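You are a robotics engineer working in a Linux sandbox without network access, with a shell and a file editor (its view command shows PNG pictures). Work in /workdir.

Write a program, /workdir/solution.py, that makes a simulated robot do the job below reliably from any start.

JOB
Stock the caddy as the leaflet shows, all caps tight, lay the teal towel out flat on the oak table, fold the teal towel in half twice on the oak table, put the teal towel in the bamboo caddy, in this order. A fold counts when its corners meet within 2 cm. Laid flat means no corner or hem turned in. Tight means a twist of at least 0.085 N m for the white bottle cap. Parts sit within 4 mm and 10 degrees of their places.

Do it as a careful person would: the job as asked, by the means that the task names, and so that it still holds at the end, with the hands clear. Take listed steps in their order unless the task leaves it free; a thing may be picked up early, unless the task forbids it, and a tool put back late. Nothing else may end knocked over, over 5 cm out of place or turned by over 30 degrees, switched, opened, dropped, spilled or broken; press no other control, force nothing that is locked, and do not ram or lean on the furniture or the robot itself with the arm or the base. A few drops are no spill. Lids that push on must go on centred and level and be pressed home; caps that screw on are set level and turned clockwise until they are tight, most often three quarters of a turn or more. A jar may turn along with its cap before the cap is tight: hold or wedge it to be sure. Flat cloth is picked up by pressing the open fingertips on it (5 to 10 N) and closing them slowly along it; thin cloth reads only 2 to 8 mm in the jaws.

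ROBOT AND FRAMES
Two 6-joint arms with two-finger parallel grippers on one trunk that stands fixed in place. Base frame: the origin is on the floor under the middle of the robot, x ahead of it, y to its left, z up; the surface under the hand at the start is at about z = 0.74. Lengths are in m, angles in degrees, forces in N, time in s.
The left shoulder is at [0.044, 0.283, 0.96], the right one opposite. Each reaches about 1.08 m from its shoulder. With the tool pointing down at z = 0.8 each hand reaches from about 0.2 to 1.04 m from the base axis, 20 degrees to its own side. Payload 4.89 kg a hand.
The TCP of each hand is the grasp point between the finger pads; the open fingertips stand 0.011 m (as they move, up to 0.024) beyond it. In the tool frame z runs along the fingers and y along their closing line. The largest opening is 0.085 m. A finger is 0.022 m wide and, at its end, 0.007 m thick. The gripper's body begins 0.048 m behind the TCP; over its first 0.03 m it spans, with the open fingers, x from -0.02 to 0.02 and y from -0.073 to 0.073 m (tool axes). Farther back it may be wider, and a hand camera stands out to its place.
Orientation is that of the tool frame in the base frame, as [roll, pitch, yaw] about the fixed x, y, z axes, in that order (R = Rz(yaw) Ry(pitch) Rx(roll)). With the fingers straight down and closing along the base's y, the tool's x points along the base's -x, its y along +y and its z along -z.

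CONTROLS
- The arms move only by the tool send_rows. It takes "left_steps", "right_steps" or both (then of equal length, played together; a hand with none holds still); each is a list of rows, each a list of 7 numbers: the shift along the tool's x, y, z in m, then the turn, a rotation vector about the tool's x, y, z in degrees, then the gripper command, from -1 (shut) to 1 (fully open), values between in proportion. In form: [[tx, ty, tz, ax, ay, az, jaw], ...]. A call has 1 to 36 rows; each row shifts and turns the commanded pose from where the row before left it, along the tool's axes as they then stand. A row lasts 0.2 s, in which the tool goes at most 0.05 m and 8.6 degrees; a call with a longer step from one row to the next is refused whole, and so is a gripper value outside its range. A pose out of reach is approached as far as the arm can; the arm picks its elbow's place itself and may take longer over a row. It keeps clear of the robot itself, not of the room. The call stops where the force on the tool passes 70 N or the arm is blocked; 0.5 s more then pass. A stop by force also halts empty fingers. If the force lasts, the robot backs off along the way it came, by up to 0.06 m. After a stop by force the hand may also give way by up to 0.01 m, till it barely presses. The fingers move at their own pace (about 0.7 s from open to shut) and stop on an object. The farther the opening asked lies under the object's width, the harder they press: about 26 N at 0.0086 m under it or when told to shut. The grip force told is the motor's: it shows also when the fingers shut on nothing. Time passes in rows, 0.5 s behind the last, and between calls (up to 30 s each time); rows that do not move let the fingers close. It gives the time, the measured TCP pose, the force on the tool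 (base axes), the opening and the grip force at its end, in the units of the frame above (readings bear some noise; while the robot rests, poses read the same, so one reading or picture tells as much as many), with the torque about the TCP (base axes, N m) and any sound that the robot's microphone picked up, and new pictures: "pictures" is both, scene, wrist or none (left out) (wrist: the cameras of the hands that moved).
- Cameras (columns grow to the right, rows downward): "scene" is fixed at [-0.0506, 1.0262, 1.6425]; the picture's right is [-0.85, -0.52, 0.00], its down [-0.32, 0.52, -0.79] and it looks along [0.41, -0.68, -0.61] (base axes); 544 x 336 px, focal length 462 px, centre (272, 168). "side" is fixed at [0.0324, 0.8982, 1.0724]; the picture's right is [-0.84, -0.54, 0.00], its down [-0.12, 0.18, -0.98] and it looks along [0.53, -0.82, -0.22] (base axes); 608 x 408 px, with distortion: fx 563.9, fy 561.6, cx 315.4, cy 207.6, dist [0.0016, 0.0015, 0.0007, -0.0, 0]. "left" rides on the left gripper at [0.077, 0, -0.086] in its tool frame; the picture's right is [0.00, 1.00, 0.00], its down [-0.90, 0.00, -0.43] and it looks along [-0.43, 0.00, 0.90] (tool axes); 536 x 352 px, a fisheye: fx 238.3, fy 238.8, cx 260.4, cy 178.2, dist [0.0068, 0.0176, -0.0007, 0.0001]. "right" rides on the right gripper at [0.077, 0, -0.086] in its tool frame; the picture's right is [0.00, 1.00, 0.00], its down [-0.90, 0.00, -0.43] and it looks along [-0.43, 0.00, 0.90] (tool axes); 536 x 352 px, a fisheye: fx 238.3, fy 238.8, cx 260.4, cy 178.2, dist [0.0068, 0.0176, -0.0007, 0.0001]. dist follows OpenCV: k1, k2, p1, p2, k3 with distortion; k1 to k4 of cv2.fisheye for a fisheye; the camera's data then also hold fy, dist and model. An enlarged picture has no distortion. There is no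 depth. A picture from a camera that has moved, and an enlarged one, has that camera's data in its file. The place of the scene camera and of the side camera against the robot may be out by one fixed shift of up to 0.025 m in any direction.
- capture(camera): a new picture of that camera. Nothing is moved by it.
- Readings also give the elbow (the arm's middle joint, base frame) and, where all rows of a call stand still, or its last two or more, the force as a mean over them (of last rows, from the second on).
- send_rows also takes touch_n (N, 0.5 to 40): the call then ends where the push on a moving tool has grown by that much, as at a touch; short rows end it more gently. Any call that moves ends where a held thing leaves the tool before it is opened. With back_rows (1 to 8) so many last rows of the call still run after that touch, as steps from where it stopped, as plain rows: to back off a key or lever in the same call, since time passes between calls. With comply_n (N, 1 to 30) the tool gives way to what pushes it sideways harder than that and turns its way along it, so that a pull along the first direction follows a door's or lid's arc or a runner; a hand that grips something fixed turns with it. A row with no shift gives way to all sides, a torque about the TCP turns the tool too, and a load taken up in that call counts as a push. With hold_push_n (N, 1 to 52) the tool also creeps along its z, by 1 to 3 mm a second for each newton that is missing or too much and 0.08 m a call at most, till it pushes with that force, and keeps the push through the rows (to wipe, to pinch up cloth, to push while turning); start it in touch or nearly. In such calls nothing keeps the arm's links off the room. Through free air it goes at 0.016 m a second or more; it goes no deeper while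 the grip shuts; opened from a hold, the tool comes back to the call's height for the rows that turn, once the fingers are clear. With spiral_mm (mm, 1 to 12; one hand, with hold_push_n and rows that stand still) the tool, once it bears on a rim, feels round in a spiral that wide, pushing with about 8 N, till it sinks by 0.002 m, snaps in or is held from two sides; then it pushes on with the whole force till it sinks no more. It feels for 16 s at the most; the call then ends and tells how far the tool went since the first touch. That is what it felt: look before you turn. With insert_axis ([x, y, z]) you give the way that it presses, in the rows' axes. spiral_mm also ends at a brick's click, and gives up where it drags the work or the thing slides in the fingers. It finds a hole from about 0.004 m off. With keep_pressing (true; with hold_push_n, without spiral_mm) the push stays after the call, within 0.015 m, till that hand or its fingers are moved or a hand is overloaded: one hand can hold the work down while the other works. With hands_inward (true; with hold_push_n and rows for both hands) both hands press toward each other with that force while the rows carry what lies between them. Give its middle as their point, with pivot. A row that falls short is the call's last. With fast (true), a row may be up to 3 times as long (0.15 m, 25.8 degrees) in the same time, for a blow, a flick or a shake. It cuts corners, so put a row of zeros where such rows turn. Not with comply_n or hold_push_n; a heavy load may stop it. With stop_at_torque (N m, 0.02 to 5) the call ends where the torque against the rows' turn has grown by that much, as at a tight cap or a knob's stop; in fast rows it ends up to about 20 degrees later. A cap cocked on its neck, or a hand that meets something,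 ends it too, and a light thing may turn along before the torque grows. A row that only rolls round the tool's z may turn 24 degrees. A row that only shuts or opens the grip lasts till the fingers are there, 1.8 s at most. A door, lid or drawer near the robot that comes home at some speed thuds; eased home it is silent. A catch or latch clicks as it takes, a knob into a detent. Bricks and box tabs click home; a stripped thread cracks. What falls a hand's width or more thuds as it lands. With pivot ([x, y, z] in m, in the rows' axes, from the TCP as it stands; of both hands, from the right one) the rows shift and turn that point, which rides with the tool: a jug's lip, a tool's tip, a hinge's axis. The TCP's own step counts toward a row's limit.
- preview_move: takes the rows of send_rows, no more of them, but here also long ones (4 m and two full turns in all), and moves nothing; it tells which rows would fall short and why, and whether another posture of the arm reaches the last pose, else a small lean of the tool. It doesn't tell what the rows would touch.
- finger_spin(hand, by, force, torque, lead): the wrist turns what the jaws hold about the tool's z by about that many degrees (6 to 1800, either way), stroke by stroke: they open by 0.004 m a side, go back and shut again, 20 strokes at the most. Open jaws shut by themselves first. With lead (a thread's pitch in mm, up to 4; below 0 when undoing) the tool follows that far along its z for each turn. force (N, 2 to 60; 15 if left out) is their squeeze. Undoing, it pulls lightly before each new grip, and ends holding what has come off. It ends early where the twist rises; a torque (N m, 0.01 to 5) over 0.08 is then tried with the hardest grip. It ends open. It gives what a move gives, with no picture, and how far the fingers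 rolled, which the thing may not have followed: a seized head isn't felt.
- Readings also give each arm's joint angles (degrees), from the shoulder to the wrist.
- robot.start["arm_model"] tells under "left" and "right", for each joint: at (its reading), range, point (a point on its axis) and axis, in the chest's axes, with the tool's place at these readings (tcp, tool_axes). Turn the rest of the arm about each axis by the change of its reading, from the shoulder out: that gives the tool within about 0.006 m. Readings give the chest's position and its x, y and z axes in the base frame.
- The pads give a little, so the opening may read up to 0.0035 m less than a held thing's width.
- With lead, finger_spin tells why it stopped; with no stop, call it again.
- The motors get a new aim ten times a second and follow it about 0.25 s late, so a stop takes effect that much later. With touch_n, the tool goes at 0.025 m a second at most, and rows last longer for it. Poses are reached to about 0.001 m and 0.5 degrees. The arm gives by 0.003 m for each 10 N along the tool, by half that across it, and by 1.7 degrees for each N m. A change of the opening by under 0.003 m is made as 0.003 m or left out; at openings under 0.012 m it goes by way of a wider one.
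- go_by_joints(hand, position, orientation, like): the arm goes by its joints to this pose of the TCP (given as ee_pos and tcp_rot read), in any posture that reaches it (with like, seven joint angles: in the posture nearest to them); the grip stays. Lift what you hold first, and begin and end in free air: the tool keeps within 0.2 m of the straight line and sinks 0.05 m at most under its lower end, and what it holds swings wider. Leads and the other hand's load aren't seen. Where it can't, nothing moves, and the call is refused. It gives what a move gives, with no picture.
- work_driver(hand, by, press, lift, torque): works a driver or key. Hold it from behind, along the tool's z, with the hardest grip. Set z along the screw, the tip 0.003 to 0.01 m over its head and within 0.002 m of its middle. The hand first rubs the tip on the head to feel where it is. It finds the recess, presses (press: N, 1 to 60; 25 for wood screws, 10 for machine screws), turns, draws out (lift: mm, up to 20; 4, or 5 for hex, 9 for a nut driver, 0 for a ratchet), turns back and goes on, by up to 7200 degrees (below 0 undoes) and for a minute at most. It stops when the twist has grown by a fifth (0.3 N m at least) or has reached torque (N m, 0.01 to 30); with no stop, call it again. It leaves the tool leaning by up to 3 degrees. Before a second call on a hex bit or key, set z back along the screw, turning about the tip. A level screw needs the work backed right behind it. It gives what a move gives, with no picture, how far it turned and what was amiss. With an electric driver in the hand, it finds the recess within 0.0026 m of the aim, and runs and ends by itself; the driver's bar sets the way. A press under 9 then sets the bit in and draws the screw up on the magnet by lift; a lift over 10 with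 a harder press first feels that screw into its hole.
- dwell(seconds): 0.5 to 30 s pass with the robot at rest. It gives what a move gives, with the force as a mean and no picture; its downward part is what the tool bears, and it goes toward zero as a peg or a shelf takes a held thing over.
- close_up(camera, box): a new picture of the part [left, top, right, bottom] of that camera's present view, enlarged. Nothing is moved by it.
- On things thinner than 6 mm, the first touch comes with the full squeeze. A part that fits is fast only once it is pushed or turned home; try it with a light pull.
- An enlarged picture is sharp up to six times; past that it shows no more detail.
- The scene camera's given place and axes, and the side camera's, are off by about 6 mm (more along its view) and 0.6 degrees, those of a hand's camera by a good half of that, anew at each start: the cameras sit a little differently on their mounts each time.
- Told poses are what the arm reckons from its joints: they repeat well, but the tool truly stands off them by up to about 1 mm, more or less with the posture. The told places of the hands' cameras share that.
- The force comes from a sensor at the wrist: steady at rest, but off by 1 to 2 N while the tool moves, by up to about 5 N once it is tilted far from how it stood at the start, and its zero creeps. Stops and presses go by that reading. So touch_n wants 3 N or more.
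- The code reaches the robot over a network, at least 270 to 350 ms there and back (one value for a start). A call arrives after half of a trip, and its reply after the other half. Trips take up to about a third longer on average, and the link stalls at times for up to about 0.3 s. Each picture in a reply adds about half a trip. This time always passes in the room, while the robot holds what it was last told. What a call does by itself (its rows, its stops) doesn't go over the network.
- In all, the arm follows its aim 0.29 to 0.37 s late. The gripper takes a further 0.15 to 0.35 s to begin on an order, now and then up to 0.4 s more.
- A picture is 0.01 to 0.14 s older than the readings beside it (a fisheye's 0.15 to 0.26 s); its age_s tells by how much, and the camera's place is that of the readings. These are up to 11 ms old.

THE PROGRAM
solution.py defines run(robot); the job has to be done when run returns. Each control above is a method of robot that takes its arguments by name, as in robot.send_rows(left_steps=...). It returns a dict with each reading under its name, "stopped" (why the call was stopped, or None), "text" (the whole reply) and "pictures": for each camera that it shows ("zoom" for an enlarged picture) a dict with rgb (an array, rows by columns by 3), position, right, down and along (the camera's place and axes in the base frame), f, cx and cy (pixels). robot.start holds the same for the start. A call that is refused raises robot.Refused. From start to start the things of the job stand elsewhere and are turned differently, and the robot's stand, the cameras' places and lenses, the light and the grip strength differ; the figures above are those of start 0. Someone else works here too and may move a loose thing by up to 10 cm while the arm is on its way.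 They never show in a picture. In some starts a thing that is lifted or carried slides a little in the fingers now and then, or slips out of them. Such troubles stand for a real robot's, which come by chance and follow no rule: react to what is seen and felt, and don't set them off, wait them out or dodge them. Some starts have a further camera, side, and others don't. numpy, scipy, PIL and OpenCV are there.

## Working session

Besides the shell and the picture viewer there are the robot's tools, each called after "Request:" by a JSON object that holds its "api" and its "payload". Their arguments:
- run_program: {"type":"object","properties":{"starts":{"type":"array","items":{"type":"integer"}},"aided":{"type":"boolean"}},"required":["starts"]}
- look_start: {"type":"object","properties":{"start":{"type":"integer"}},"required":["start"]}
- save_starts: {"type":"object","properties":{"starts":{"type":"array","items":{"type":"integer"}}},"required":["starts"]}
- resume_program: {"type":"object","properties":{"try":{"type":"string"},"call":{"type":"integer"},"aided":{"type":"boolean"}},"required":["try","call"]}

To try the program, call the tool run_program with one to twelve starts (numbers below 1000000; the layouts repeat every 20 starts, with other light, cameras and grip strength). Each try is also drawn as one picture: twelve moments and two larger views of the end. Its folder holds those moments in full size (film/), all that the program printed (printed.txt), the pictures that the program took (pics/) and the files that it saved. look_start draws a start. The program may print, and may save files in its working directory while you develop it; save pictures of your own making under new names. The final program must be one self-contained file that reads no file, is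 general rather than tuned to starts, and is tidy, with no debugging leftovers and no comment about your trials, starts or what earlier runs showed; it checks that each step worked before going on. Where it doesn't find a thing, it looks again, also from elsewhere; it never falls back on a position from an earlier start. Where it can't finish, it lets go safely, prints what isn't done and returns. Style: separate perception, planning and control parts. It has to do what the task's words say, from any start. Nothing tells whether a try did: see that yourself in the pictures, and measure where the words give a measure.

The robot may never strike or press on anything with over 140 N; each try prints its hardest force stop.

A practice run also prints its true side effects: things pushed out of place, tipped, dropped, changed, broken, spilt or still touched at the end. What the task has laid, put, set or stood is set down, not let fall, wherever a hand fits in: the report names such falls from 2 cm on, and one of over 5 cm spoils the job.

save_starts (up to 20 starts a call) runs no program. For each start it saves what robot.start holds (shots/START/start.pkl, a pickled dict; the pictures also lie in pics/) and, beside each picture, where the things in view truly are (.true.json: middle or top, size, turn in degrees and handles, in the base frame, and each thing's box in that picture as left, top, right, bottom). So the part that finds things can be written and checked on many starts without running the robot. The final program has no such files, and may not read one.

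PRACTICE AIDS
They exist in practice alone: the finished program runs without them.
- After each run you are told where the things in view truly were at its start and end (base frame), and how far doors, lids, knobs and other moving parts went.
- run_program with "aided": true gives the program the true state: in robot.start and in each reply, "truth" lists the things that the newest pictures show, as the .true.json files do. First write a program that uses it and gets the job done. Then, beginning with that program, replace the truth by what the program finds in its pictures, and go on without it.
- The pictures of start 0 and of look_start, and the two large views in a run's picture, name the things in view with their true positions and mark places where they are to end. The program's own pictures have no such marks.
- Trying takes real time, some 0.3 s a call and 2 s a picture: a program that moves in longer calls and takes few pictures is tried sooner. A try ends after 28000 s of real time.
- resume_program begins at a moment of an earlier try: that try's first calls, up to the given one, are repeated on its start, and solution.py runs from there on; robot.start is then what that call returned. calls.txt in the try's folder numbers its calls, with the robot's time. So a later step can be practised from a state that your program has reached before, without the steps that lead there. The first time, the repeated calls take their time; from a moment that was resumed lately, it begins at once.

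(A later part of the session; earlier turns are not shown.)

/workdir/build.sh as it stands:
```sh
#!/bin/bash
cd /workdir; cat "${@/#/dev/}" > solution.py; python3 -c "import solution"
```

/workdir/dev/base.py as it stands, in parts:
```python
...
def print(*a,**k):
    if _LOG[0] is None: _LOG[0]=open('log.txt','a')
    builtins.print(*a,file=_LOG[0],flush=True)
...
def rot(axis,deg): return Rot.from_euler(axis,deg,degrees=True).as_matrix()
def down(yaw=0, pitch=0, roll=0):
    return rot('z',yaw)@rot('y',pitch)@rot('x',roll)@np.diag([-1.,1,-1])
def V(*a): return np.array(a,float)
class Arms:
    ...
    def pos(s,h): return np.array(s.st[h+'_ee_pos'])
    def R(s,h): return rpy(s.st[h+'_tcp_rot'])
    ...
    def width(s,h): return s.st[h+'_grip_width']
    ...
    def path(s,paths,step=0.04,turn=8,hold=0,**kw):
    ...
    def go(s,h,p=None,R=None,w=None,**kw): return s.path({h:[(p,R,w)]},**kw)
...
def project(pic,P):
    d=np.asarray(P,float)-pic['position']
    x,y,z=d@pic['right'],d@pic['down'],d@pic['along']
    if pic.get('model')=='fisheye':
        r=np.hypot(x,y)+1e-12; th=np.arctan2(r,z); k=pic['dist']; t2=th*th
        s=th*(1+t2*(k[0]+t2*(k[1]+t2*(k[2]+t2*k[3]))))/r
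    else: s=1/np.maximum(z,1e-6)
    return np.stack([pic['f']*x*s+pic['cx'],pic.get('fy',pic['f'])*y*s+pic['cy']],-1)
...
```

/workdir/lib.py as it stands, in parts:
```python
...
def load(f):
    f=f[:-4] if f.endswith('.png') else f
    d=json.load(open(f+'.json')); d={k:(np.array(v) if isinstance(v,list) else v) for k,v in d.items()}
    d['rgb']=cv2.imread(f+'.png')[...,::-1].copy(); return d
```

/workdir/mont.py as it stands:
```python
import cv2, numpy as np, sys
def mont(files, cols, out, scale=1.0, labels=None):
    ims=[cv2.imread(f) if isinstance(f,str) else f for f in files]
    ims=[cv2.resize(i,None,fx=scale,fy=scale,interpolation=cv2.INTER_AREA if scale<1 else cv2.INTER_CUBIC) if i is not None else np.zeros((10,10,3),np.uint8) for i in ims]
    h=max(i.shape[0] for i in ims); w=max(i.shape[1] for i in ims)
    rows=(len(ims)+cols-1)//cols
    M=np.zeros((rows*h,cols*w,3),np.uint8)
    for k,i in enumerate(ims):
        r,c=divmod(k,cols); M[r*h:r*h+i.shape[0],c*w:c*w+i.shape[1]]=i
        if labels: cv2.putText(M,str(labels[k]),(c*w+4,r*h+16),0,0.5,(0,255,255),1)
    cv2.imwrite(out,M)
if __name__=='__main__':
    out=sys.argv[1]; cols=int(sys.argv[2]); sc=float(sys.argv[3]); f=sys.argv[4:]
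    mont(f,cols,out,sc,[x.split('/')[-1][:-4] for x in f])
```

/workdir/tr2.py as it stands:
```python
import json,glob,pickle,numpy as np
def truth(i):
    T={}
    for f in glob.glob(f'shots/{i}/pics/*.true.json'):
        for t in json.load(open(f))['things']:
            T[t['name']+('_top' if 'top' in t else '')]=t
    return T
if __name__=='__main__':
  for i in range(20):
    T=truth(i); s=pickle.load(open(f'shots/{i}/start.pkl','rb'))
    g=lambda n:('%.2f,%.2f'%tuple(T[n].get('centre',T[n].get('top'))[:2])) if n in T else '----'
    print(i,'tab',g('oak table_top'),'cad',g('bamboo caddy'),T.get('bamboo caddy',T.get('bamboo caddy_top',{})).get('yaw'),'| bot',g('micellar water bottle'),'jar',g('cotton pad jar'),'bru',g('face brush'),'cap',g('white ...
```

View /workdir/v/a.png

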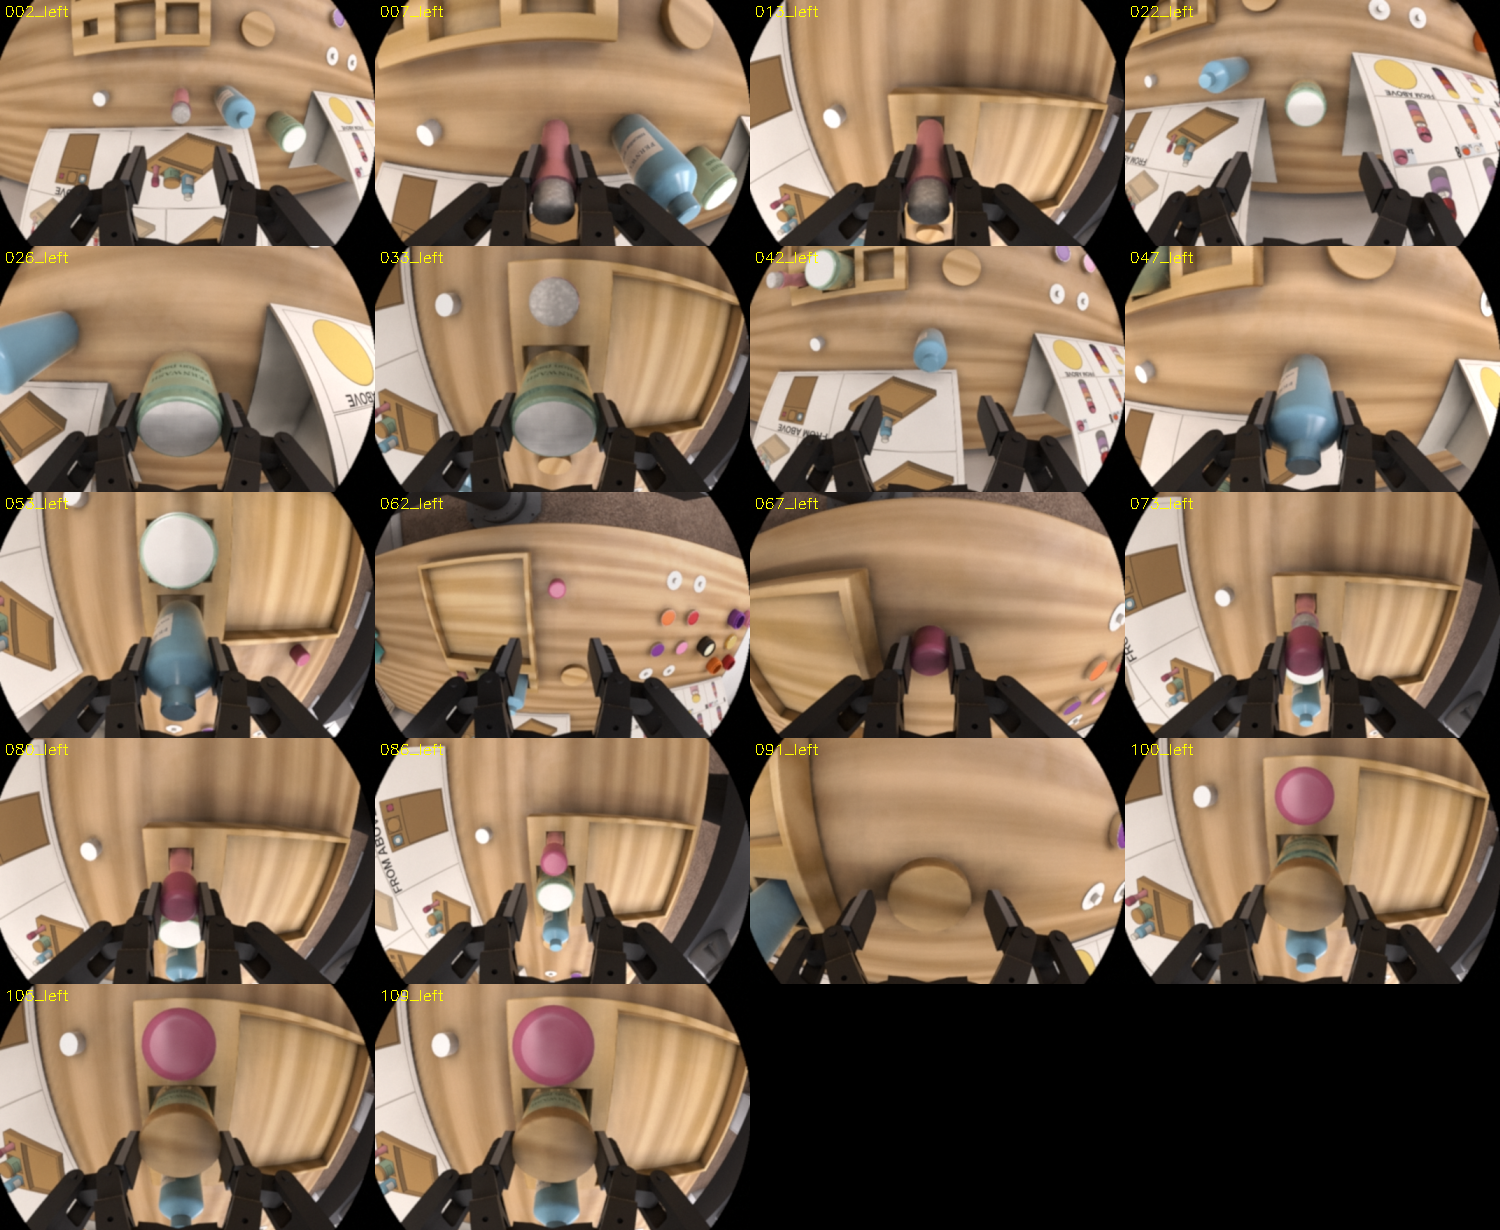

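```bash
cd /workdir; cat > dev/exp.py <<'E'
def run(robot):
    A=Arms(robot); D=[]; T={}
    def snap(h,tag):
        r=robot.capture(camera=h); p=r['pictures'][h]
        for t in r.get('truth',[]): T[t['name']+('_top' if 'top' in t else '')]=t
        D.append(dict(tag=tag,hand=h,pic=p,pos=A.pos(h),R=A.R(h),w=A.width(h),truth=r.get('truth',[]))); return p
    for t in robot.start.get('truth',[]): T[t['name']+('_top' if 'top' in t else '')]=t
    A.path({h:[(V(*A.pos(h)[:2],1.08),down(0),0.085)] for h in('left','right')})
    for l,r in[((0.62,0.10),(0.62,-0.45)),((0.62,0.42),(0.62,-0.22)),((0.38,0.42),(0.40,-0.22)),((0.38,0.10),(0.40,-0.45))]:
        A.path({'left':[(V(*l,1.08),down(0),None)],'right':[(V(*r,1.08),down(0),None)]},step=0.05)
        snap('left','survey'); snap('right','survey')
    c=T['bamboo caddy']; u=rot('z',c['yaw']+90)[:,0]; row=V(*c['centre'])+0.09*u
    for y in(-90,0,90):
        A.go('left',V(row[0],row[1],0.92),down(y),step=0.05); snap('left','calib')
    for n in['face brush','cotton pad jar','micellar water bottle','brush cover','bamboo jar lid','white bottle cap']:
        p=T[n]['centre']
        A.go('left',V(max(p[0],0.30),p[1],0.92),down(0),step=0.05); pic=snap('left','hover '+n)
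        uv=project(pic,V(*p)); b=np.clip(uv-60,0,[536-120,352-120])
        r=robot.close_up(camera='left',box=[int(b[0]),int(b[1]),int(b[0])+120,int(b[1])+120])
        D.append(dict(D[-1],tag='zoom '+n,pic=r['pictures']['zoom']))
    A.go('left',V(0.45,0.45,1.05),down(0),step=0.05)
    m=V(*c['centre'])
    for y in(0,90):
        A.go('right',V(m[0],m[1],0.95),down(y),step=0.05); snap('right','calib')
    pickle.dump(D,open('data.pkl','wb'))
E
./build.sh base.py exp.py; python3 - <<E
from tr2 import truth
T=truth(4); print({k:v for k,v in T.items() if 'caddy' in k or 'table' in k or 'leaflet' in k or 'bottle' in k})
E
```

```text
{'micellar water bottle': {'name': 'micellar water bottle', 'centre': [0.486, 0.394, 0.791], 'size': [0.042, 0.042, 0.102], 'yaw': 164.0, 'tilt': 0, 'foot_top_z': [0.74, 0.842], 'box': [264, -41, 303, 5]}, 'white bottle cap': {'name': 'white bottle cap', 'centre': [0.371, 0.276, 0.749], 'size': [0.025, 0.025, 0.018], 'yaw': 45.0, 'tilt': 0, 'foot_top_z': [0.74, 0.758], 'box': [190, -79, 213, -58]}, 'oak table_top': {'name': 'oak table', 'top': [0.638, -0.02, 0.74], 'size': [1.81, 0.68], 'yaw': -90.0}, 'bamboo caddy_top': {'name': 'bamboo caddy', 'top': [0.5, 0.017, 0.75], 'size': [0.194, 0.194], 'yaw': -6.0}, 'leaflet': {'name': 'leaflet', 'centre': [0.844, 0.08, 0.873], 'size': [0.42, 0.193, 0.265], 'yaw': -86.0, 'tilt': 0, 'foot_top_z': [0.74, 1.005], 'box': [-15, 144, 233, 356]}}
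```

Request:
{"api": "run_program", "payload": {"starts": [20,21,22,23,24,25,26,27,28,29], "aided": true}}

```text
start 20: the program ran to its end; ended at 60 s after 42 calls; force stops 0; side effects: none; picture: runs/024_start20/film.png
truly, at the start (base frame, m): micellar water bottle middle [0.655, 0.315, 0.791], turned -21.0 degrees; cotton pad jar middle [0.704, 0.429, 0.773], turned -92.0 degrees; face brush middle [0.652, 0.24, 0.787], turned -131.0 degrees; white bottle cap middle [0.651, 0.1, 0.749], turned -39.0 degrees; bamboo jar lid middle [0.537, 0.36, 0.747], turned -105.0 degrees; brush cover middle [0.341, 0.321, 0.753], turned -180.0 degrees; teal towel middle [0.502, -0.344, 0.758], its own corners [[0.534, -0.282, 0.743], [0.533, -0.4, 0.743], [0.441, -0.49, 0.743], [0.466, -0.247, 0.743]], 40% lying open; oak table top [0.588, 0.03, 0.74], turned -90.0 degrees; bamboo caddy top [0.388, 0.175, 0.75], turned -90.0 degrees; leaflet middle [0.807, 0.152, 0.873], turned -89.0 degrees; dust cover middle [0.553, 0.545, 0.745], turned -90.0 degrees; bamboo caddy middle [0.428, 0.175, 0.756], turned -90.0 degrees; purple colour pan middle [0.473, 0.545, 0.745], turned -90.0 degrees; dust cover middle [0.553, 0.62, 0.745], turned -90.0 degrees; leaflet middle [0.727, 0.71, 0.873], turned -90.0 degrees
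truly, at the end (base frame, m): micellar water bottle middle [0.655, 0.315, 0.791], turned -21.0 degrees; cotton pad jar middle [0.704, 0.429, 0.773], turned -92.0 degrees; face brush middle [0.652, 0.24, 0.787], turned -131.0 degrees; white bottle cap middle [0.651, 0.1, 0.749], turned -39.0 degrees; bamboo jar lid middle [0.537, 0.36, 0.747], turned -105.0 degrees; brush cover middle [0.341, 0.321, 0.753], turned -180.0 degrees; teal towel middle [0.502, -0.344, 0.758], its own corners [[0.534, -0.282, 0.743], [0.533, -0.4, 0.743], [0.441, -0.49, 0.743], [0.466, -0.247, 0.743]], 40% lying open; oak table top [0.588, 0.03, 0.74], turned -90.0 degrees; bamboo caddy top [0.388, 0.175, 0.75], turned -90.0 degrees; bamboo caddy middle [0.428, 0.175, 0.756], turned -90.0 degrees; purple colour pan middle [0.473, 0.545, 0.745], turned -90.0 degrees; orange colour pan middle [0.393, 0.545, 0.745], turned -90.0 degrees; dust cover middle [0.553, 0.545, 0.745], turned -90.0 degrees; dust cover middle [0.318, 0.545, 0.745], turned -90.0 degrees; pink colour pan middle [0.473, 0.62, 0.745], turned -90.0 degrees; red colour pan middle [0.393, 0.62, 0.745], turned -90.0 degrees

start 21: the program ran to its end; ended at 58 s after 42 calls; force stops 0; side effects: none; picture: runs/024_start21/film.png
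truly, at the start (base frame, m): micellar water bottle middle [0.674, 0.394, 0.791], turned 44.0 degrees; cotton pad jar middle [0.508, 0.339, 0.773], turned -162.0 degrees; face brush middle [0.599, 0.128, 0.787], turned 10.0 degrees; white bottle cap middle [0.445, 0.274, 0.749], turned 81.0 degrees; bamboo jar lid middle [0.63, 0.015, 0.747], turned -172.0 degrees; brush cover middle [0.594, 0.261, 0.753], turned -71.0 degrees; teal towel middle [0.587, -0.405, 0.758], its own corners [[0.606, -0.329, 0.743], [0.616, -0.456, 0.743], [0.547, -0.552, 0.77], [0.553, -0.312, 0.743]], 37% lying open; oak table top [0.588, -0.02, 0.74], turned -90.0 degrees; bamboo caddy top [0.367, 0.104, 0.75], turned -86.0 degrees; bamboo caddy middle [0.407, 0.106, 0.756], turned -86.0 degrees; leaflet middle [0.812, 0.083, 0.873], turned -90.0 degrees; dust cover middle [0.553, 0.495, 0.745], turned -90.0 degrees; purple colour pan middle [0.473, 0.495, 0.745], turned -90.0 degrees
truly, at the end (base frame, m): micellar water bottle middle [0.674, 0.394, 0.791], turned 44.0 degrees; cotton pad jar middle [0.508, 0.339, 0.773], turned -162.0 degrees; face brush middle [0.599, 0.128, 0.787], turned 10.0 degrees; white bottle cap middle [0.445, 0.274, 0.749], turned 81.0 degrees; bamboo jar lid middle [0.63, 0.015, 0.747], turned -172.0 degrees; brush cover middle [0.594, 0.261, 0.753], turned -71.0 degrees; teal towel middle [0.587, -0.405, 0.758], its own corners [[0.606, -0.329, 0.743], [0.616, -0.456, 0.743], [0.547, -0.552, 0.77], [0.553, -0.312, 0.743]], 37% lying open; oak table top [0.588, -0.02, 0.74], turned -90.0 degrees; bamboo caddy top [0.367, 0.104, 0.75], turned -86.0 degrees; bamboo caddy middle [0.407, 0.106, 0.756], turned -86.0 degrees; purple colour pan middle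 [0.473, 0.495, 0.745], turned -90.0 degrees; orange colour pan middle [0.393, 0.495, 0.745], turned -90.0 degrees; dust cover middle [0.553, 0.495, 0.745], turned -90.0 degrees; pink colour pan middle [0.473, 0.57, 0.745], turned -90.0 degrees; red colour pan middle [0.393, 0.57, 0.745], turned -90.0 degrees; dust cover middle [0.318, 0.495, 0.745], turned -90.0 degrees

start 22: the program ran to its end; ended at 60 s after 42 calls; force stops 0; side effects: none; picture: runs/024_start22/film.png
truly, at the start (base frame, m): micellar water bottle middle [0.416, 0.35, 0.791], turned 89.0 degrees; cotton pad jar middle [0.379, 0.436, 0.773], turned -20.0 degrees; face brush middle [0.724, 0.352, 0.787], turned -5.0 degrees; white bottle cap middle [0.47, 0.431, 0.749], turned 93.0 degrees; bamboo jar lid middle [0.606, 0.446, 0.747], turned 156.0 degrees; brush cover middle [0.667, 0.223, 0.753], turned -99.0 degrees; teal towel middle [0.608, -0.428, 0.761], its own corners [[0.632, -0.336, 0.743], [0.667, -0.448, 0.743], [0.651, -0.488, 0.754], [0.537, -0.365, 0.743]], 34% lying open; oak table top [0.638, 0.03, 0.74], turned -90.0 degrees; bamboo caddy top [0.438, 0.175, 0.75], turned -90.0 degrees; leaflet middle [0.864, 0.184, 0.873], turned -90.0 degrees; bamboo caddy middle [0.478, 0.175, 0.756], turned -90.0 degrees; dust cover middle [0.603, 0.545, 0.745], turned -90.0 degrees; purple colour pan middle [0.523, 0.545, 0.745], turned -90.0 degrees; dust cover middle [0.603, 0.62, 0.745], turned -90.0 degrees; orange colour pan middle [0.443, 0.545, 0.745], turned -90.0 degrees; pink colour pan middle [0.523, 0.62, 0.745], turned -90.0 degrees
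truly, at the end (base frame, m): micellar water bottle middle [0.416, 0.35, 0.791], turned 89.0 degrees; cotton pad jar middle [0.379, 0.436, 0.773], turned -20.0 degrees; face brush middle [0.724, 0.352, 0.787], turned -5.0 degrees; white bottle cap middle [0.47, 0.431, 0.749], turned 93.0 degrees; bamboo jar lid middle [0.606, 0.446, 0.747], turned 156.0 degrees; brush cover middle [0.667, 0.223, 0.753], turned -99.0 degrees; teal towel middle [0.608, -0.428, 0.761], its own corners [[0.632, -0.336, 0.743], [0.667, -0.448, 0.743], [0.651, -0.488, 0.754], [0.537, -0.365, 0.743]], 34% lying open; oak table top [0.638, 0.03, 0.74], turned -90.0 degrees; bamboo caddy top [0.438, 0.175, 0.75], turned -90.0 degrees; bamboo caddy middle [0.478, 0.175, 0.756], turned -90.0 degrees; orange colour pan middle [0.443, 0.545, 0.745], turned -90.0 degrees; purple colour pan middle [0.523, 0.545, 0.745], turned -90.0 degrees; dust cover middle [0.368, 0.545, 0.745], turned -90.0 degrees; red colour pan middle [0.443, 0.62, 0.745], turned -90.0 degrees; dust cover middle [0.603, 0.545, 0.745], turned -90.0 degrees; pink colour pan middle [0.523, 0.62, 0.745], turned -90.0 degrees

start 23: the program ran to its end; ended at 63 s after 42 calls; force stops 0; side effects: none; picture: runs/024_start23/film.png
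truly, at the start (base frame, m): micellar water bottle middle [0.475, 0.453, 0.791], turned 126.0 degrees; cotton pad jar middle [0.624, 0.426, 0.773], turned -106.0 degrees; face brush middle [0.73, 0.29, 0.787], turned -58.0 degrees; white bottle cap middle [0.554, 0.438, 0.749], turned 43.0 degrees; bamboo jar lid middle [0.716, 0.421, 0.747], turned -23.0 degrees; brush cover middle [0.73, 0.145, 0.753], turned -118.0 degrees; teal towel middle [0.629, -0.336, 0.759], its own corners [[0.657, -0.256, 0.743], [0.651, -0.38, 0.743], [0.59, -0.483, 0.765], [0.593, -0.241, 0.743]], 36% lying open; oak table top [0.688, 0.08, 0.74], turned -90.0 degrees; bamboo caddy top [0.488, 0.225, 0.75], turned -90.0 degrees; bamboo caddy middle [0.528, 0.225, 0.756], turned -90.0 degrees; leaflet middle [0.899, 0.211, 0.873], turned -89.0 degrees; dust cover middle [0.653, 0.595, 0.745], turned -90.0 degrees; purple colour pan middle [0.573, 0.595, 0.745], turned -90.0 degrees; orange colour pan middle [0.493, 0.595, 0.745], turned -90.0 degrees; dust cover middle [0.653, 0.67, 0.745], turned -90.0 degrees; pink colour pan middle [0.573, 0.67, 0.745], turned -90.0 degrees
truly, at the end (base frame, m): micellar water bottle middle [0.475, 0.453, 0.791], turned 126.0 degrees; cotton pad jar middle [0.624, 0.426, 0.773], turned -106.0 degrees; face brush middle [0.73, 0.29, 0.787], turned -58.0 degrees; white bottle cap middle [0.554, 0.438, 0.749], turned 43.0 degrees; bamboo jar lid middle [0.716, 0.421, 0.747], turned -23.0 degrees; brush cover middle [0.73, 0.145, 0.753], turned -118.0 degrees; teal towel middle [0.629, -0.336, 0.759], its own corners [[0.657, -0.256, 0.743], [0.651, -0.38, 0.743], [0.59, -0.483, 0.765], [0.593, -0.241, 0.743]], 36% lying open; oak table top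 [0.688, 0.08, 0.74], turned -90.0 degrees; bamboo caddy top [0.488, 0.225, 0.75], turned -90.0 degrees; bamboo caddy middle [0.528, 0.225, 0.756], turned -90.0 degrees; orange colour pan middle [0.493, 0.595, 0.745], turned -90.0 degrees; dust cover middle [0.418, 0.595, 0.745], turned -90.0 degrees; purple colour pan middle [0.573, 0.595, 0.745], turned -90.0 degrees; red colour pan middle [0.493, 0.67, 0.745], turned -90.0 degrees; dust cover middle [0.418, 0.67, 0.745], turned -90.0 degrees; leaflet middle [0.899, 0.211, 0.873], turned -89.0 degrees

start 24: the program ran to its end; ended at 61 s after 42 calls; force stops 0; side effects: none; picture: runs/024_start24/film.png
truly, at the start (base frame, m): micellar water bottle middle [0.486, 0.394, 0.791], turned 164.0 degrees; cotton pad jar middle [0.496, 0.274, 0.773], turned -118.0 degrees; face brush middle [0.57, 0.281, 0.787], turned 118.0 degrees; white bottle cap middle [0.371, 0.276, 0.749], turned 45.0 degrees; bamboo jar lid middle [0.586, 0.38, 0.747], turned -142.0 degrees; brush cover middle [0.674, 0.131, 0.753], turned -154.0 degrees; teal towel middle [0.573, -0.402, 0.759], its own corners [[0.589, -0.326, 0.743], [0.619, -0.45, 0.743], [0.557, -0.569, 0.745], [0.522, -0.328, 0.743]], 40% lying open; oak table top [0.638, -0.02, 0.74], turned -90.0 degrees; bamboo caddy top [0.5, 0.017, 0.75], turned -6.0 degrees; leaflet middle [0.844, 0.08, 0.873], turned -86.0 degrees; dust cover middle [0.603, 0.495, 0.745], turned -90.0 degrees; bamboo caddy middle [0.505, 0.057, 0.756], turned -6.0 degrees; purple colour pan middle [0.523, 0.495, 0.745], turned -90.0 degrees; dust cover middle [0.603, 0.57, 0.745], turned -90.0 degrees; orange colour pan middle [0.443, 0.495, 0.745], turned -90.0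 degrees; pink colour pan middle [0.523, 0.57, 0.745], turned -90.0 degrees
truly, at the end (base frame, m): micellar water bottle middle [0.486, 0.394, 0.791], turned 164.0 degrees; cotton pad jar middle [0.496, 0.274, 0.773], turned -118.0 degrees; face brush middle [0.57, 0.281, 0.787], turned 118.0 degrees; white bottle cap middle [0.371, 0.276, 0.749], turned 45.0 degrees; bamboo jar lid middle [0.586, 0.38, 0.747], turned -142.0 degrees; brush cover middle [0.674, 0.131, 0.753], turned -154.0 degrees; teal towel middle [0.573, -0.402, 0.759], its own corners [[0.589, -0.326, 0.743], [0.619, -0.45, 0.743], [0.557, -0.569, 0.745], [0.522, -0.328, 0.743]], 40% lying open; oak table top [0.638, -0.02, 0.74], turned -90.0 degrees; bamboo caddy top [0.5, 0.017, 0.75], turned -6.0 degrees; bamboo caddy middle [0.505, 0.057, 0.756], turned -6.0 degrees; orange colour pan middle [0.443, 0.495, 0.745], turned -90.0 degrees; purple colour pan middle [0.523, 0.495, 0.745], turned -90.0 degrees; dust cover middle [0.368, 0.495, 0.745], turned -90.0 degrees; red colour pan middle [0.443, 0.57, 0.745], turned -90.0 degrees; pink colour pan middle [0.523, 0.57, 0.745], turned -90.0 degrees; dust cover middle [0.368, 0.57, 0.745], turned -90.0 degrees

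start 25: the program ran to its end; ended at 59 s after 42 calls; force stops 0; side effects: none; picture: runs/024_start25/film.png
truly, at the start (base frame, m): micellar water bottle middle [0.377, 0.391, 0.791], turned 171.0 degrees; cotton pad jar middle [0.51, 0.424, 0.773], turned -108.0 degrees; face brush middle [0.613, 0.33, 0.787], turned -102.0 degrees; white bottle cap middle [0.5, 0.315, 0.749], turned 42.0 degrees; bamboo jar lid middle [0.664, -0.048, 0.747], turned -80.0 degrees; brush cover middle [0.683, 0.15, 0.753], turned -74.0 degrees; teal towel middle [0.605, -0.447, 0.759], its own corners [[0.627, -0.362, 0.743], [0.642, -0.499, 0.743], [0.638, -0.561, 0.76], [0.57, -0.37, 0.743]], 32% lying open; oak table top [0.638, -0.02, 0.74], turned -90.0 degrees; bamboo caddy top [0.438, 0.125, 0.75], turned -90.0 degrees; bamboo caddy middle [0.478, 0.125, 0.756], turned -90.0 degrees; dust cover middle [0.603, 0.495, 0.745], turned -90.0 degrees; leaflet middle [0.866, 0.135, 0.873], turned -88.0 degrees; purple colour pan middle [0.523, 0.495, 0.745], turned -90.0 degrees; orange colour pan middle [0.443, 0.495, 0.745], turned -90.0 degrees; dust cover middle [0.603, 0.57, 0.745], turned -90.0 degrees; pink colour pan middle [0.523, 0.57, 0.745], turned -90.0 degrees
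truly, at the end (base frame, m): micellar water bottle middle [0.377, 0.391, 0.791], turned 171.0 degrees; cotton pad jar middle [0.51, 0.424, 0.773], turned -108.0 degrees; face brush middle [0.613, 0.33, 0.787], turned -102.0 degrees; white bottle cap middle [0.5, 0.315, 0.749], turned 42.0 degrees; bamboo jar lid middle [0.664, -0.048, 0.747], turned -80.0 degrees; brush cover middle [0.683, 0.15, 0.753], turned -74.0 degrees; teal towel middle [0.605, -0.447, 0.759], its own corners [[0.627, -0.362, 0.743], [0.642, -0.499, 0.743], [0.638, -0.561, 0.76], [0.57, -0.37, 0.743]], 32% lying open; oak table top [0.638, -0.02, 0.74], turned -90.0 degrees; bamboo caddy top [0.438, 0.125, 0.75], turned -90.0 degrees; bamboo caddy middle [0.478, 0.125, 0.756], turned -90.0 degrees; orange colour pan middle [0.443, 0.495, 0.745], turned -90.0 degrees; purple colour pan middle [0.523, 0.495, 0.745], turned -90.0 degrees; dust cover middle [0.368, 0.495, 0.745], turned -90.0 degrees; red colour pan middle [0.443, 0.57, 0.745], turned -90.0 degrees; pink colour pan middle [0.523, 0.57, 0.745], turned -90.0 degrees; dust cover middle [0.368, 0.57, 0.745], turned -90.0 degrees

start 26: the program ran to its end; ended at 61 s after 42 calls; force stops 0; side effects: none; picture: runs/024_start26/film.png
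truly, at the start (base frame, m): micellar water bottle middle [0.606, 0.348, 0.791], turned -39.0 degrees; cotton pad jar middle [0.464, 0.365, 0.773], turned 171.0 degrees; face brush middle [0.625, 0.256, 0.787], turned 60.0 degrees; white bottle cap middle [0.576, 0.431, 0.749], turned -61.0 degrees; bamboo jar lid middle [0.339, 0.449, 0.747], turned 106.0 degrees; brush cover middle [0.624, 0.157, 0.753], turned -166.0 degrees; teal towel middle [0.564, -0.401, 0.76], its own corners [[0.588, -0.311, 0.745], [0.612, -0.447, 0.743], [0.567, -0.538, 0.784], [0.474, -0.309, 0.743]], 39% lying open; oak table top [0.588, 0.03, 0.74], turned -90.0 degrees; bamboo caddy top [0.388, 0.175, 0.75], turned -90.0 degrees; leaflet middle [0.784, 0.086, 0.873], turned -93.0 degrees; dust cover middle [0.553, 0.545, 0.745], turned -90.0 degrees; bamboo caddy middle [0.428, 0.175, 0.756], turned -90.0 degrees; purple colour pan middle [0.473, 0.545, 0.745], turned -90.0 degrees; dust cover middle [0.553, 0.62, 0.745], turned -90.0 degrees; orange colour pan middle [0.393, 0.545, 0.745], turned -90.0 degrees; pink colour pan middle [0.473, 0.62, 0.745], turned -90.0 degrees
truly, at the end (base frame, m): micellar water bottle middle [0.606, 0.348, 0.791], turned -39.0 degrees; cotton pad jar middle [0.464, 0.365, 0.773], turned 171.0 degrees; face brush middle [0.625, 0.256, 0.787], turned 60.0 degrees; white bottle cap middle [0.576, 0.431, 0.749], turned -61.0 degrees; bamboo jar lid middle [0.339, 0.449, 0.747], turned 106.0 degrees; brush cover middle [0.624, 0.157, 0.753], turned -166.0 degrees; teal towel middle [0.564, -0.401, 0.76], its own corners [[0.588, -0.311, 0.745], [0.612, -0.447, 0.743], [0.567, -0.538, 0.784], [0.474, -0.309, 0.743]], 39% lying open; oak table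 top [0.588, 0.03, 0.74], turned -90.0 degrees; bamboo caddy top [0.388, 0.175, 0.75], turned -90.0 degrees; bamboo caddy middle [0.428, 0.175, 0.756], turned -90.0 degrees; purple colour pan middle [0.473, 0.545, 0.745], turned -90.0 degrees; orange colour pan middle [0.393, 0.545, 0.745], turned -90.0 degrees; dust cover middle [0.553, 0.545, 0.745], turned -90.0 degrees; dust cover middle [0.318, 0.545, 0.745], turned -90.0 degrees; pink colour pan middle [0.473, 0.62, 0.745], turned -90.0 degrees; red colour pan middle [0.393, 0.62, 0.745], turned -90.0 degrees

start 27: the program ran to its end; ended at 57 s after 42 calls; force stops 0; side effects: none; picture: runs/024_start27/film.png
truly, at the start (base frame, m): micellar water bottle middle [0.408, 0.305, 0.791], turned -96.0 degrees; cotton pad jar middle [0.523, 0.337, 0.773], turned 180.0 degrees; face brush middle [0.493, -0.061, 0.787], turned -169.0 degrees; white bottle cap middle [0.627, 0.257, 0.749], turned 180.0 degrees; bamboo jar lid middle [0.311, 0.314, 0.747], turned -150.0 degrees; brush cover middle [0.482, 0.412, 0.753], turned 77.0 degrees; teal towel middle [0.58, -0.429, 0.758], its own corners [[0.595, -0.346, 0.743], [0.63, -0.472, 0.742], [0.569, -0.591, 0.758], [0.541, -0.359, 0.743]], 39% lying open; oak table top [0.588, -0.02, 0.74], turned -90.0 degrees; bamboo caddy top [0.388, 0.125, 0.75], turned -90.0 degrees; leaflet middle [0.78, 0.205, 0.873], turned -95.0 degrees; bamboo caddy middle [0.428, 0.125, 0.756], turned -90.0 degrees; dust cover middle [0.553, 0.495, 0.745], turned -90.0 degrees; purple colour pan middle [0.473, 0.495, 0.745], turned -90.0 degrees
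truly, at the end (base frame, m): micellar water bottle middle [0.408, 0.305, 0.791], turned -96.0 degrees; cotton pad jar middle [0.523, 0.337, 0.773], turned 180.0 degrees; face brush middle [0.493, -0.061, 0.787], turned -169.0 degrees; white bottle cap middle [0.627, 0.257, 0.749], turned 180.0 degrees; bamboo jar lid middle [0.311, 0.314, 0.747], turned -150.0 degrees; brush cover middle [0.482, 0.412, 0.753], turned 77.0 degrees; teal towel middle [0.58, -0.429, 0.758], its own corners [[0.595, -0.346, 0.743], [0.63, -0.472, 0.742], [0.569, -0.591, 0.758], [0.541, -0.359, 0.743]], 39% lying open; oak table top [0.588, -0.02, 0.74], turned -90.0 degrees; bamboo caddy top [0.388, 0.125, 0.75], turned -90.0 degrees; bamboo caddy middle [0.428, 0.125, 0.756], turned -90.0 degrees; purple colour pan middle [0.473, 0.495, 0.745], turned -90.0 degrees; orange colour pan middle [0.393, 0.495, 0.745], turned -90.0 degrees; dust cover middle [0.553, 0.495, 0.745], turned -90.0 degrees; pink colour pan middle [0.473, 0.57, 0.745], turned -90.0 degrees; red colour pan middle [0.393, 0.57, 0.745], turned -90.0 degrees; dust cover middle [0.318, 0.495, 0.745], turned -90.0 degrees

start 28: the program ran to its end; ended at 59 s after 42 calls; force stops 0; side effects: none; picture: runs/024_start28/film.png
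truly, at the start (base frame, m): micellar water bottle middle [0.634, 0.338, 0.791], turned 43.0 degrees; cotton pad jar middle [0.716, 0.218, 0.773], turned -112.0 degrees; face brush middle [0.566, 0.354, 0.787], turned 61.0 degrees; white bottle cap middle [0.673, 0.088, 0.749], turned 155.0 degrees; bamboo jar lid middle [0.491, 0.371, 0.747], turned -48.0 degrees; brush cover middle [0.411, 0.281, 0.753], turned 94.0 degrees; teal towel middle [0.562, -0.438, 0.76], its own corners [[0.58, -0.358, 0.747], [0.605, -0.484, 0.743], [0.553, -0.584, 0.775], [0.467, -0.343, 0.743]], 40% lying open; oak table top [0.638, -0.02, 0.74], turned -90.0 degrees; bamboo caddy top [0.438, 0.125, 0.75], turned -90.0 degrees; bamboo caddy middle [0.478, 0.125, 0.756], turned -90.0 degrees; leaflet middle [0.867, 0.12, 0.873], turned -90.0 degrees; dust cover middle [0.603, 0.495, 0.745], turned -90.0 degrees; purple colour pan middle [0.523, 0.495, 0.745], turned -90.0 degrees; yellow dish middle [0.673, -0.67, 0.751], turned -90.0 degrees; orange colour pan middle [0.443, 0.495, 0.745], turned -90.0 degrees; hair claw middle [0.518, -0.68, 0.792], turned -20.0 degrees
truly, at the end (base frame, m): micellar water bottle middle [0.634, 0.338, 0.791], turned 43.0 degrees; cotton pad jar middle [0.716, 0.218, 0.773], turned -112.0 degrees; face brush middle [0.566, 0.354, 0.787], turned 61.0 degrees; white bottle cap middle [0.673, 0.088, 0.749], turned 155.0 degrees; bamboo jar lid middle [0.491, 0.371, 0.747], turned -48.0 degrees; brush cover middle [0.411, 0.281, 0.753], turned 94.0 degrees; teal towel middle [0.562, -0.438, 0.76], its own corners [[0.58, -0.358, 0.747], [0.605, -0.484, 0.743], [0.553, -0.584, 0.775], [0.467, -0.343, 0.743]], 40% lying open; oak table top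 [0.638, -0.02, 0.74], turned -90.0 degrees; bamboo caddy top [0.438, 0.125, 0.75], turned -90.0 degrees; bamboo caddy middle [0.478, 0.125, 0.756], turned -90.0 degrees; orange colour pan middle [0.443, 0.495, 0.745], turned -90.0 degrees; purple colour pan middle [0.523, 0.495, 0.745], turned -90.0 degrees; dust cover middle [0.368, 0.495, 0.745], turned -90.0 degrees; red colour pan middle [0.443, 0.57, 0.745], turned -90.0 degrees; pink colour pan middle [0.523, 0.57, 0.745], turned -90.0 degrees; dust cover middle [0.368, 0.57, 0.745], turned -90.0 degrees

start 29: the program ran to its end; ended at 65 s after 42 calls; force stops 0; side effects: none; picture: runs/024_start29/film.png
truly, at the start (base frame, m): micellar water bottle middle [0.326, 0.535, 0.791], turned 147.0 degrees; cotton pad jar middle [0.565, 0.067, 0.773], turned 163.0 degrees; face brush middle [0.491, 0.446, 0.787], turned 22.0 degrees; white bottle cap middle [0.411, 0.519, 0.749], turned 2.0 degrees; bamboo jar lid middle [0.531, 0.554, 0.747], turned 61.0 degrees; brush cover middle [0.615, 0.331, 0.753], turned -70.0 degrees; teal towel middle [0.531, -0.326, 0.76], its own corners [[0.543, -0.241, 0.743], [0.578, -0.367, 0.742], [0.569, -0.405, 0.782], [0.444, -0.23, 0.743]], 34% lying open; oak table top [0.588, 0.13, 0.74], turned -90.0 degrees; bamboo caddy top [0.388, 0.275, 0.75], turned -90.0 degrees; bamboo caddy middle [0.428, 0.275, 0.756], turned -90.0 degrees; leaflet middle [0.82, 0.349, 0.873], turned -90.0 degrees; dust cover middle [0.553, 0.645, 0.745], turned -90.0 degrees; purple colour pan middle [0.473, 0.645, 0.745], turned -90.0 degrees; orange colour pan middle [0.393, 0.645, 0.745], turned -90.0 degrees
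truly, at the end (base frame, m): micellar water bottle middle [0.326, 0.535, 0.791], turned 147.0 degrees; cotton pad jar middle [0.565, 0.067, 0.773], turned 163.0 degrees; face brush middle [0.491, 0.446, 0.787], turned 22.0 degrees; white bottle cap middle [0.411, 0.519, 0.749], turned 2.0 degrees; bamboo jar lid middle [0.531, 0.554, 0.747], turned 61.0 degrees; brush cover middle [0.615, 0.331, 0.753], turned -70.0 degrees; teal towel middle [0.531, -0.326, 0.76], its own corners [[0.543, -0.241, 0.743], [0.578, -0.367, 0.742], [0.569, -0.405, 0.782], [0.444, -0.23, 0.743]], 34% lying open; oak table top [0.588, 0.13, 0.74], turned -90.0 degrees; bamboo caddy top [0.388, 0.275, 0.75], turned -90.0 degrees; bamboo caddy middle [0.428, 0.275, 0.756], turned -90.0 degrees; purple colour pan middle [0.473, 0.645, 0.745], turned -90.0 degrees; orange colour pan middle [0.393, 0.645, 0.745], turned -90.0 degrees; dust cover middle [0.553, 0.645, 0.745], turned -90.0 degrees; dust cover middle [0.318, 0.645, 0.745], turned -90.0 degrees; pink colour pan middle [0.473, 0.72, 0.745], turned -90.0 degrees; leaflet middle [0.82, 0.349, 0.873], turned -90.0 degrees
```

```bash
cd /workdir; cat > dl.py <<'E'
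import pickle,glob,numpy as np,cv2
def data(s): return pickle.load(open(glob.glob(f'runs/*_start{s}/data.pkl')[0],'rb'))
def truths(D):
    T={}
    for d in D:
        for t in d['truth']: T[t['name']+('_top' if 'top' in t else '')]=t
    return T
E
python3 - <<E
from dl import *
from mont import mont
ims=[]
for s in (21,24,27,29):
    D=data(s); ims+=[d['pic']['rgb'][...,::-1] for d in D if d['tag']=='survey' and d['hand']=='left']
mont(ims,4,'v/a.png',0.72)
for s in range(20,30):
    D=data(s); d=D[0]; p=d['pic']; R=d['R']
    print(s,(R.T@(p['position']-d['pos'])).round(4),(R.T@p['along']).round(3),(R.T@p['right']).round(3),p['rgb'].shape,p['f'],p['cx'],p['cy'],p['dist'])
E
```

```text
20 [ 0.0778 -0.001  -0.0863] [-0.43  -0.002  0.903] [-0.001  1.     0.001] (352, 536, 3) 238.3 260.4 178.2 [ 0.0068  0.0176 -0.0007  0.0001]
21 [ 0.0792  0.0005 -0.0861] [-0.432 -0.     0.902] [-0.001  1.    -0.   ] (352, 536, 3) 238.3 260.4 178.2 [ 0.0068  0.0176 -0.0007  0.0001]
22 [ 0.0789  0.0002 -0.0862] [-0.431  0.001  0.903] [ 0.001  1.    -0.   ] (352, 536, 3) 238.3 260.4 178.2 [ 0.0068  0.0176 -0.0007  0.0001]
23 [ 0.076  -0.0018 -0.0864] [-0.43  -0.     0.903] [-0.  1.  0.] (352, 536, 3) 238.3 260.4 178.2 [ 0.0068  0.0176 -0.0007  0.0001]
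24 [ 0.0792  0.0009 -0.0866] [-0.432 -0.001  0.902] [-0.001  1.     0.001] (352, 536, 3) 238.3 260.4 178.2 [ 0.0068  0.0176 -0.0007  0.0001]
25 [ 0.078   0.0013 -0.0862] [-0.431  0.     0.902] [-0.  1. -0.] (352, 536, 3) 238.3 260.4 178.2 [ 0.0068  0.0176 -0.0007  0.0001]
26 [ 0.0783 -0.0016 -0.086 ] [-0.43   0.     0.903] [ 0.001  1.    -0.   ] (352, 536, 3) 238.3 260.4 178.2 [ 0.0068  0.0176 -0.0007  0.0001]
27 [ 0.0754 -0.0005 -0.0864] [-0.43  -0.001  0.903] [0.002 1.    0.002] (352, 536, 3) 238.3 260.4 178.2 [ 0.0068  0.0176 -0.0007  0.0001]
28 [ 0.0762  0.0013 -0.0859] [-0.431 -0.     0.903] [0.003 1.    0.002] (352, 536, 3) 238.3 260.4 178.2 [ 0.0068  0.0176 -0.0007  0.0001]
29 [ 0.0767 -0.0021 -0.0865] [-0.43   0.001  0.903] [ 0.     1.    -0.001] (352, 536, 3) 238.3 260.4 178.2 [ 0.0068  0.0176 -0.0007  0.0001]
```

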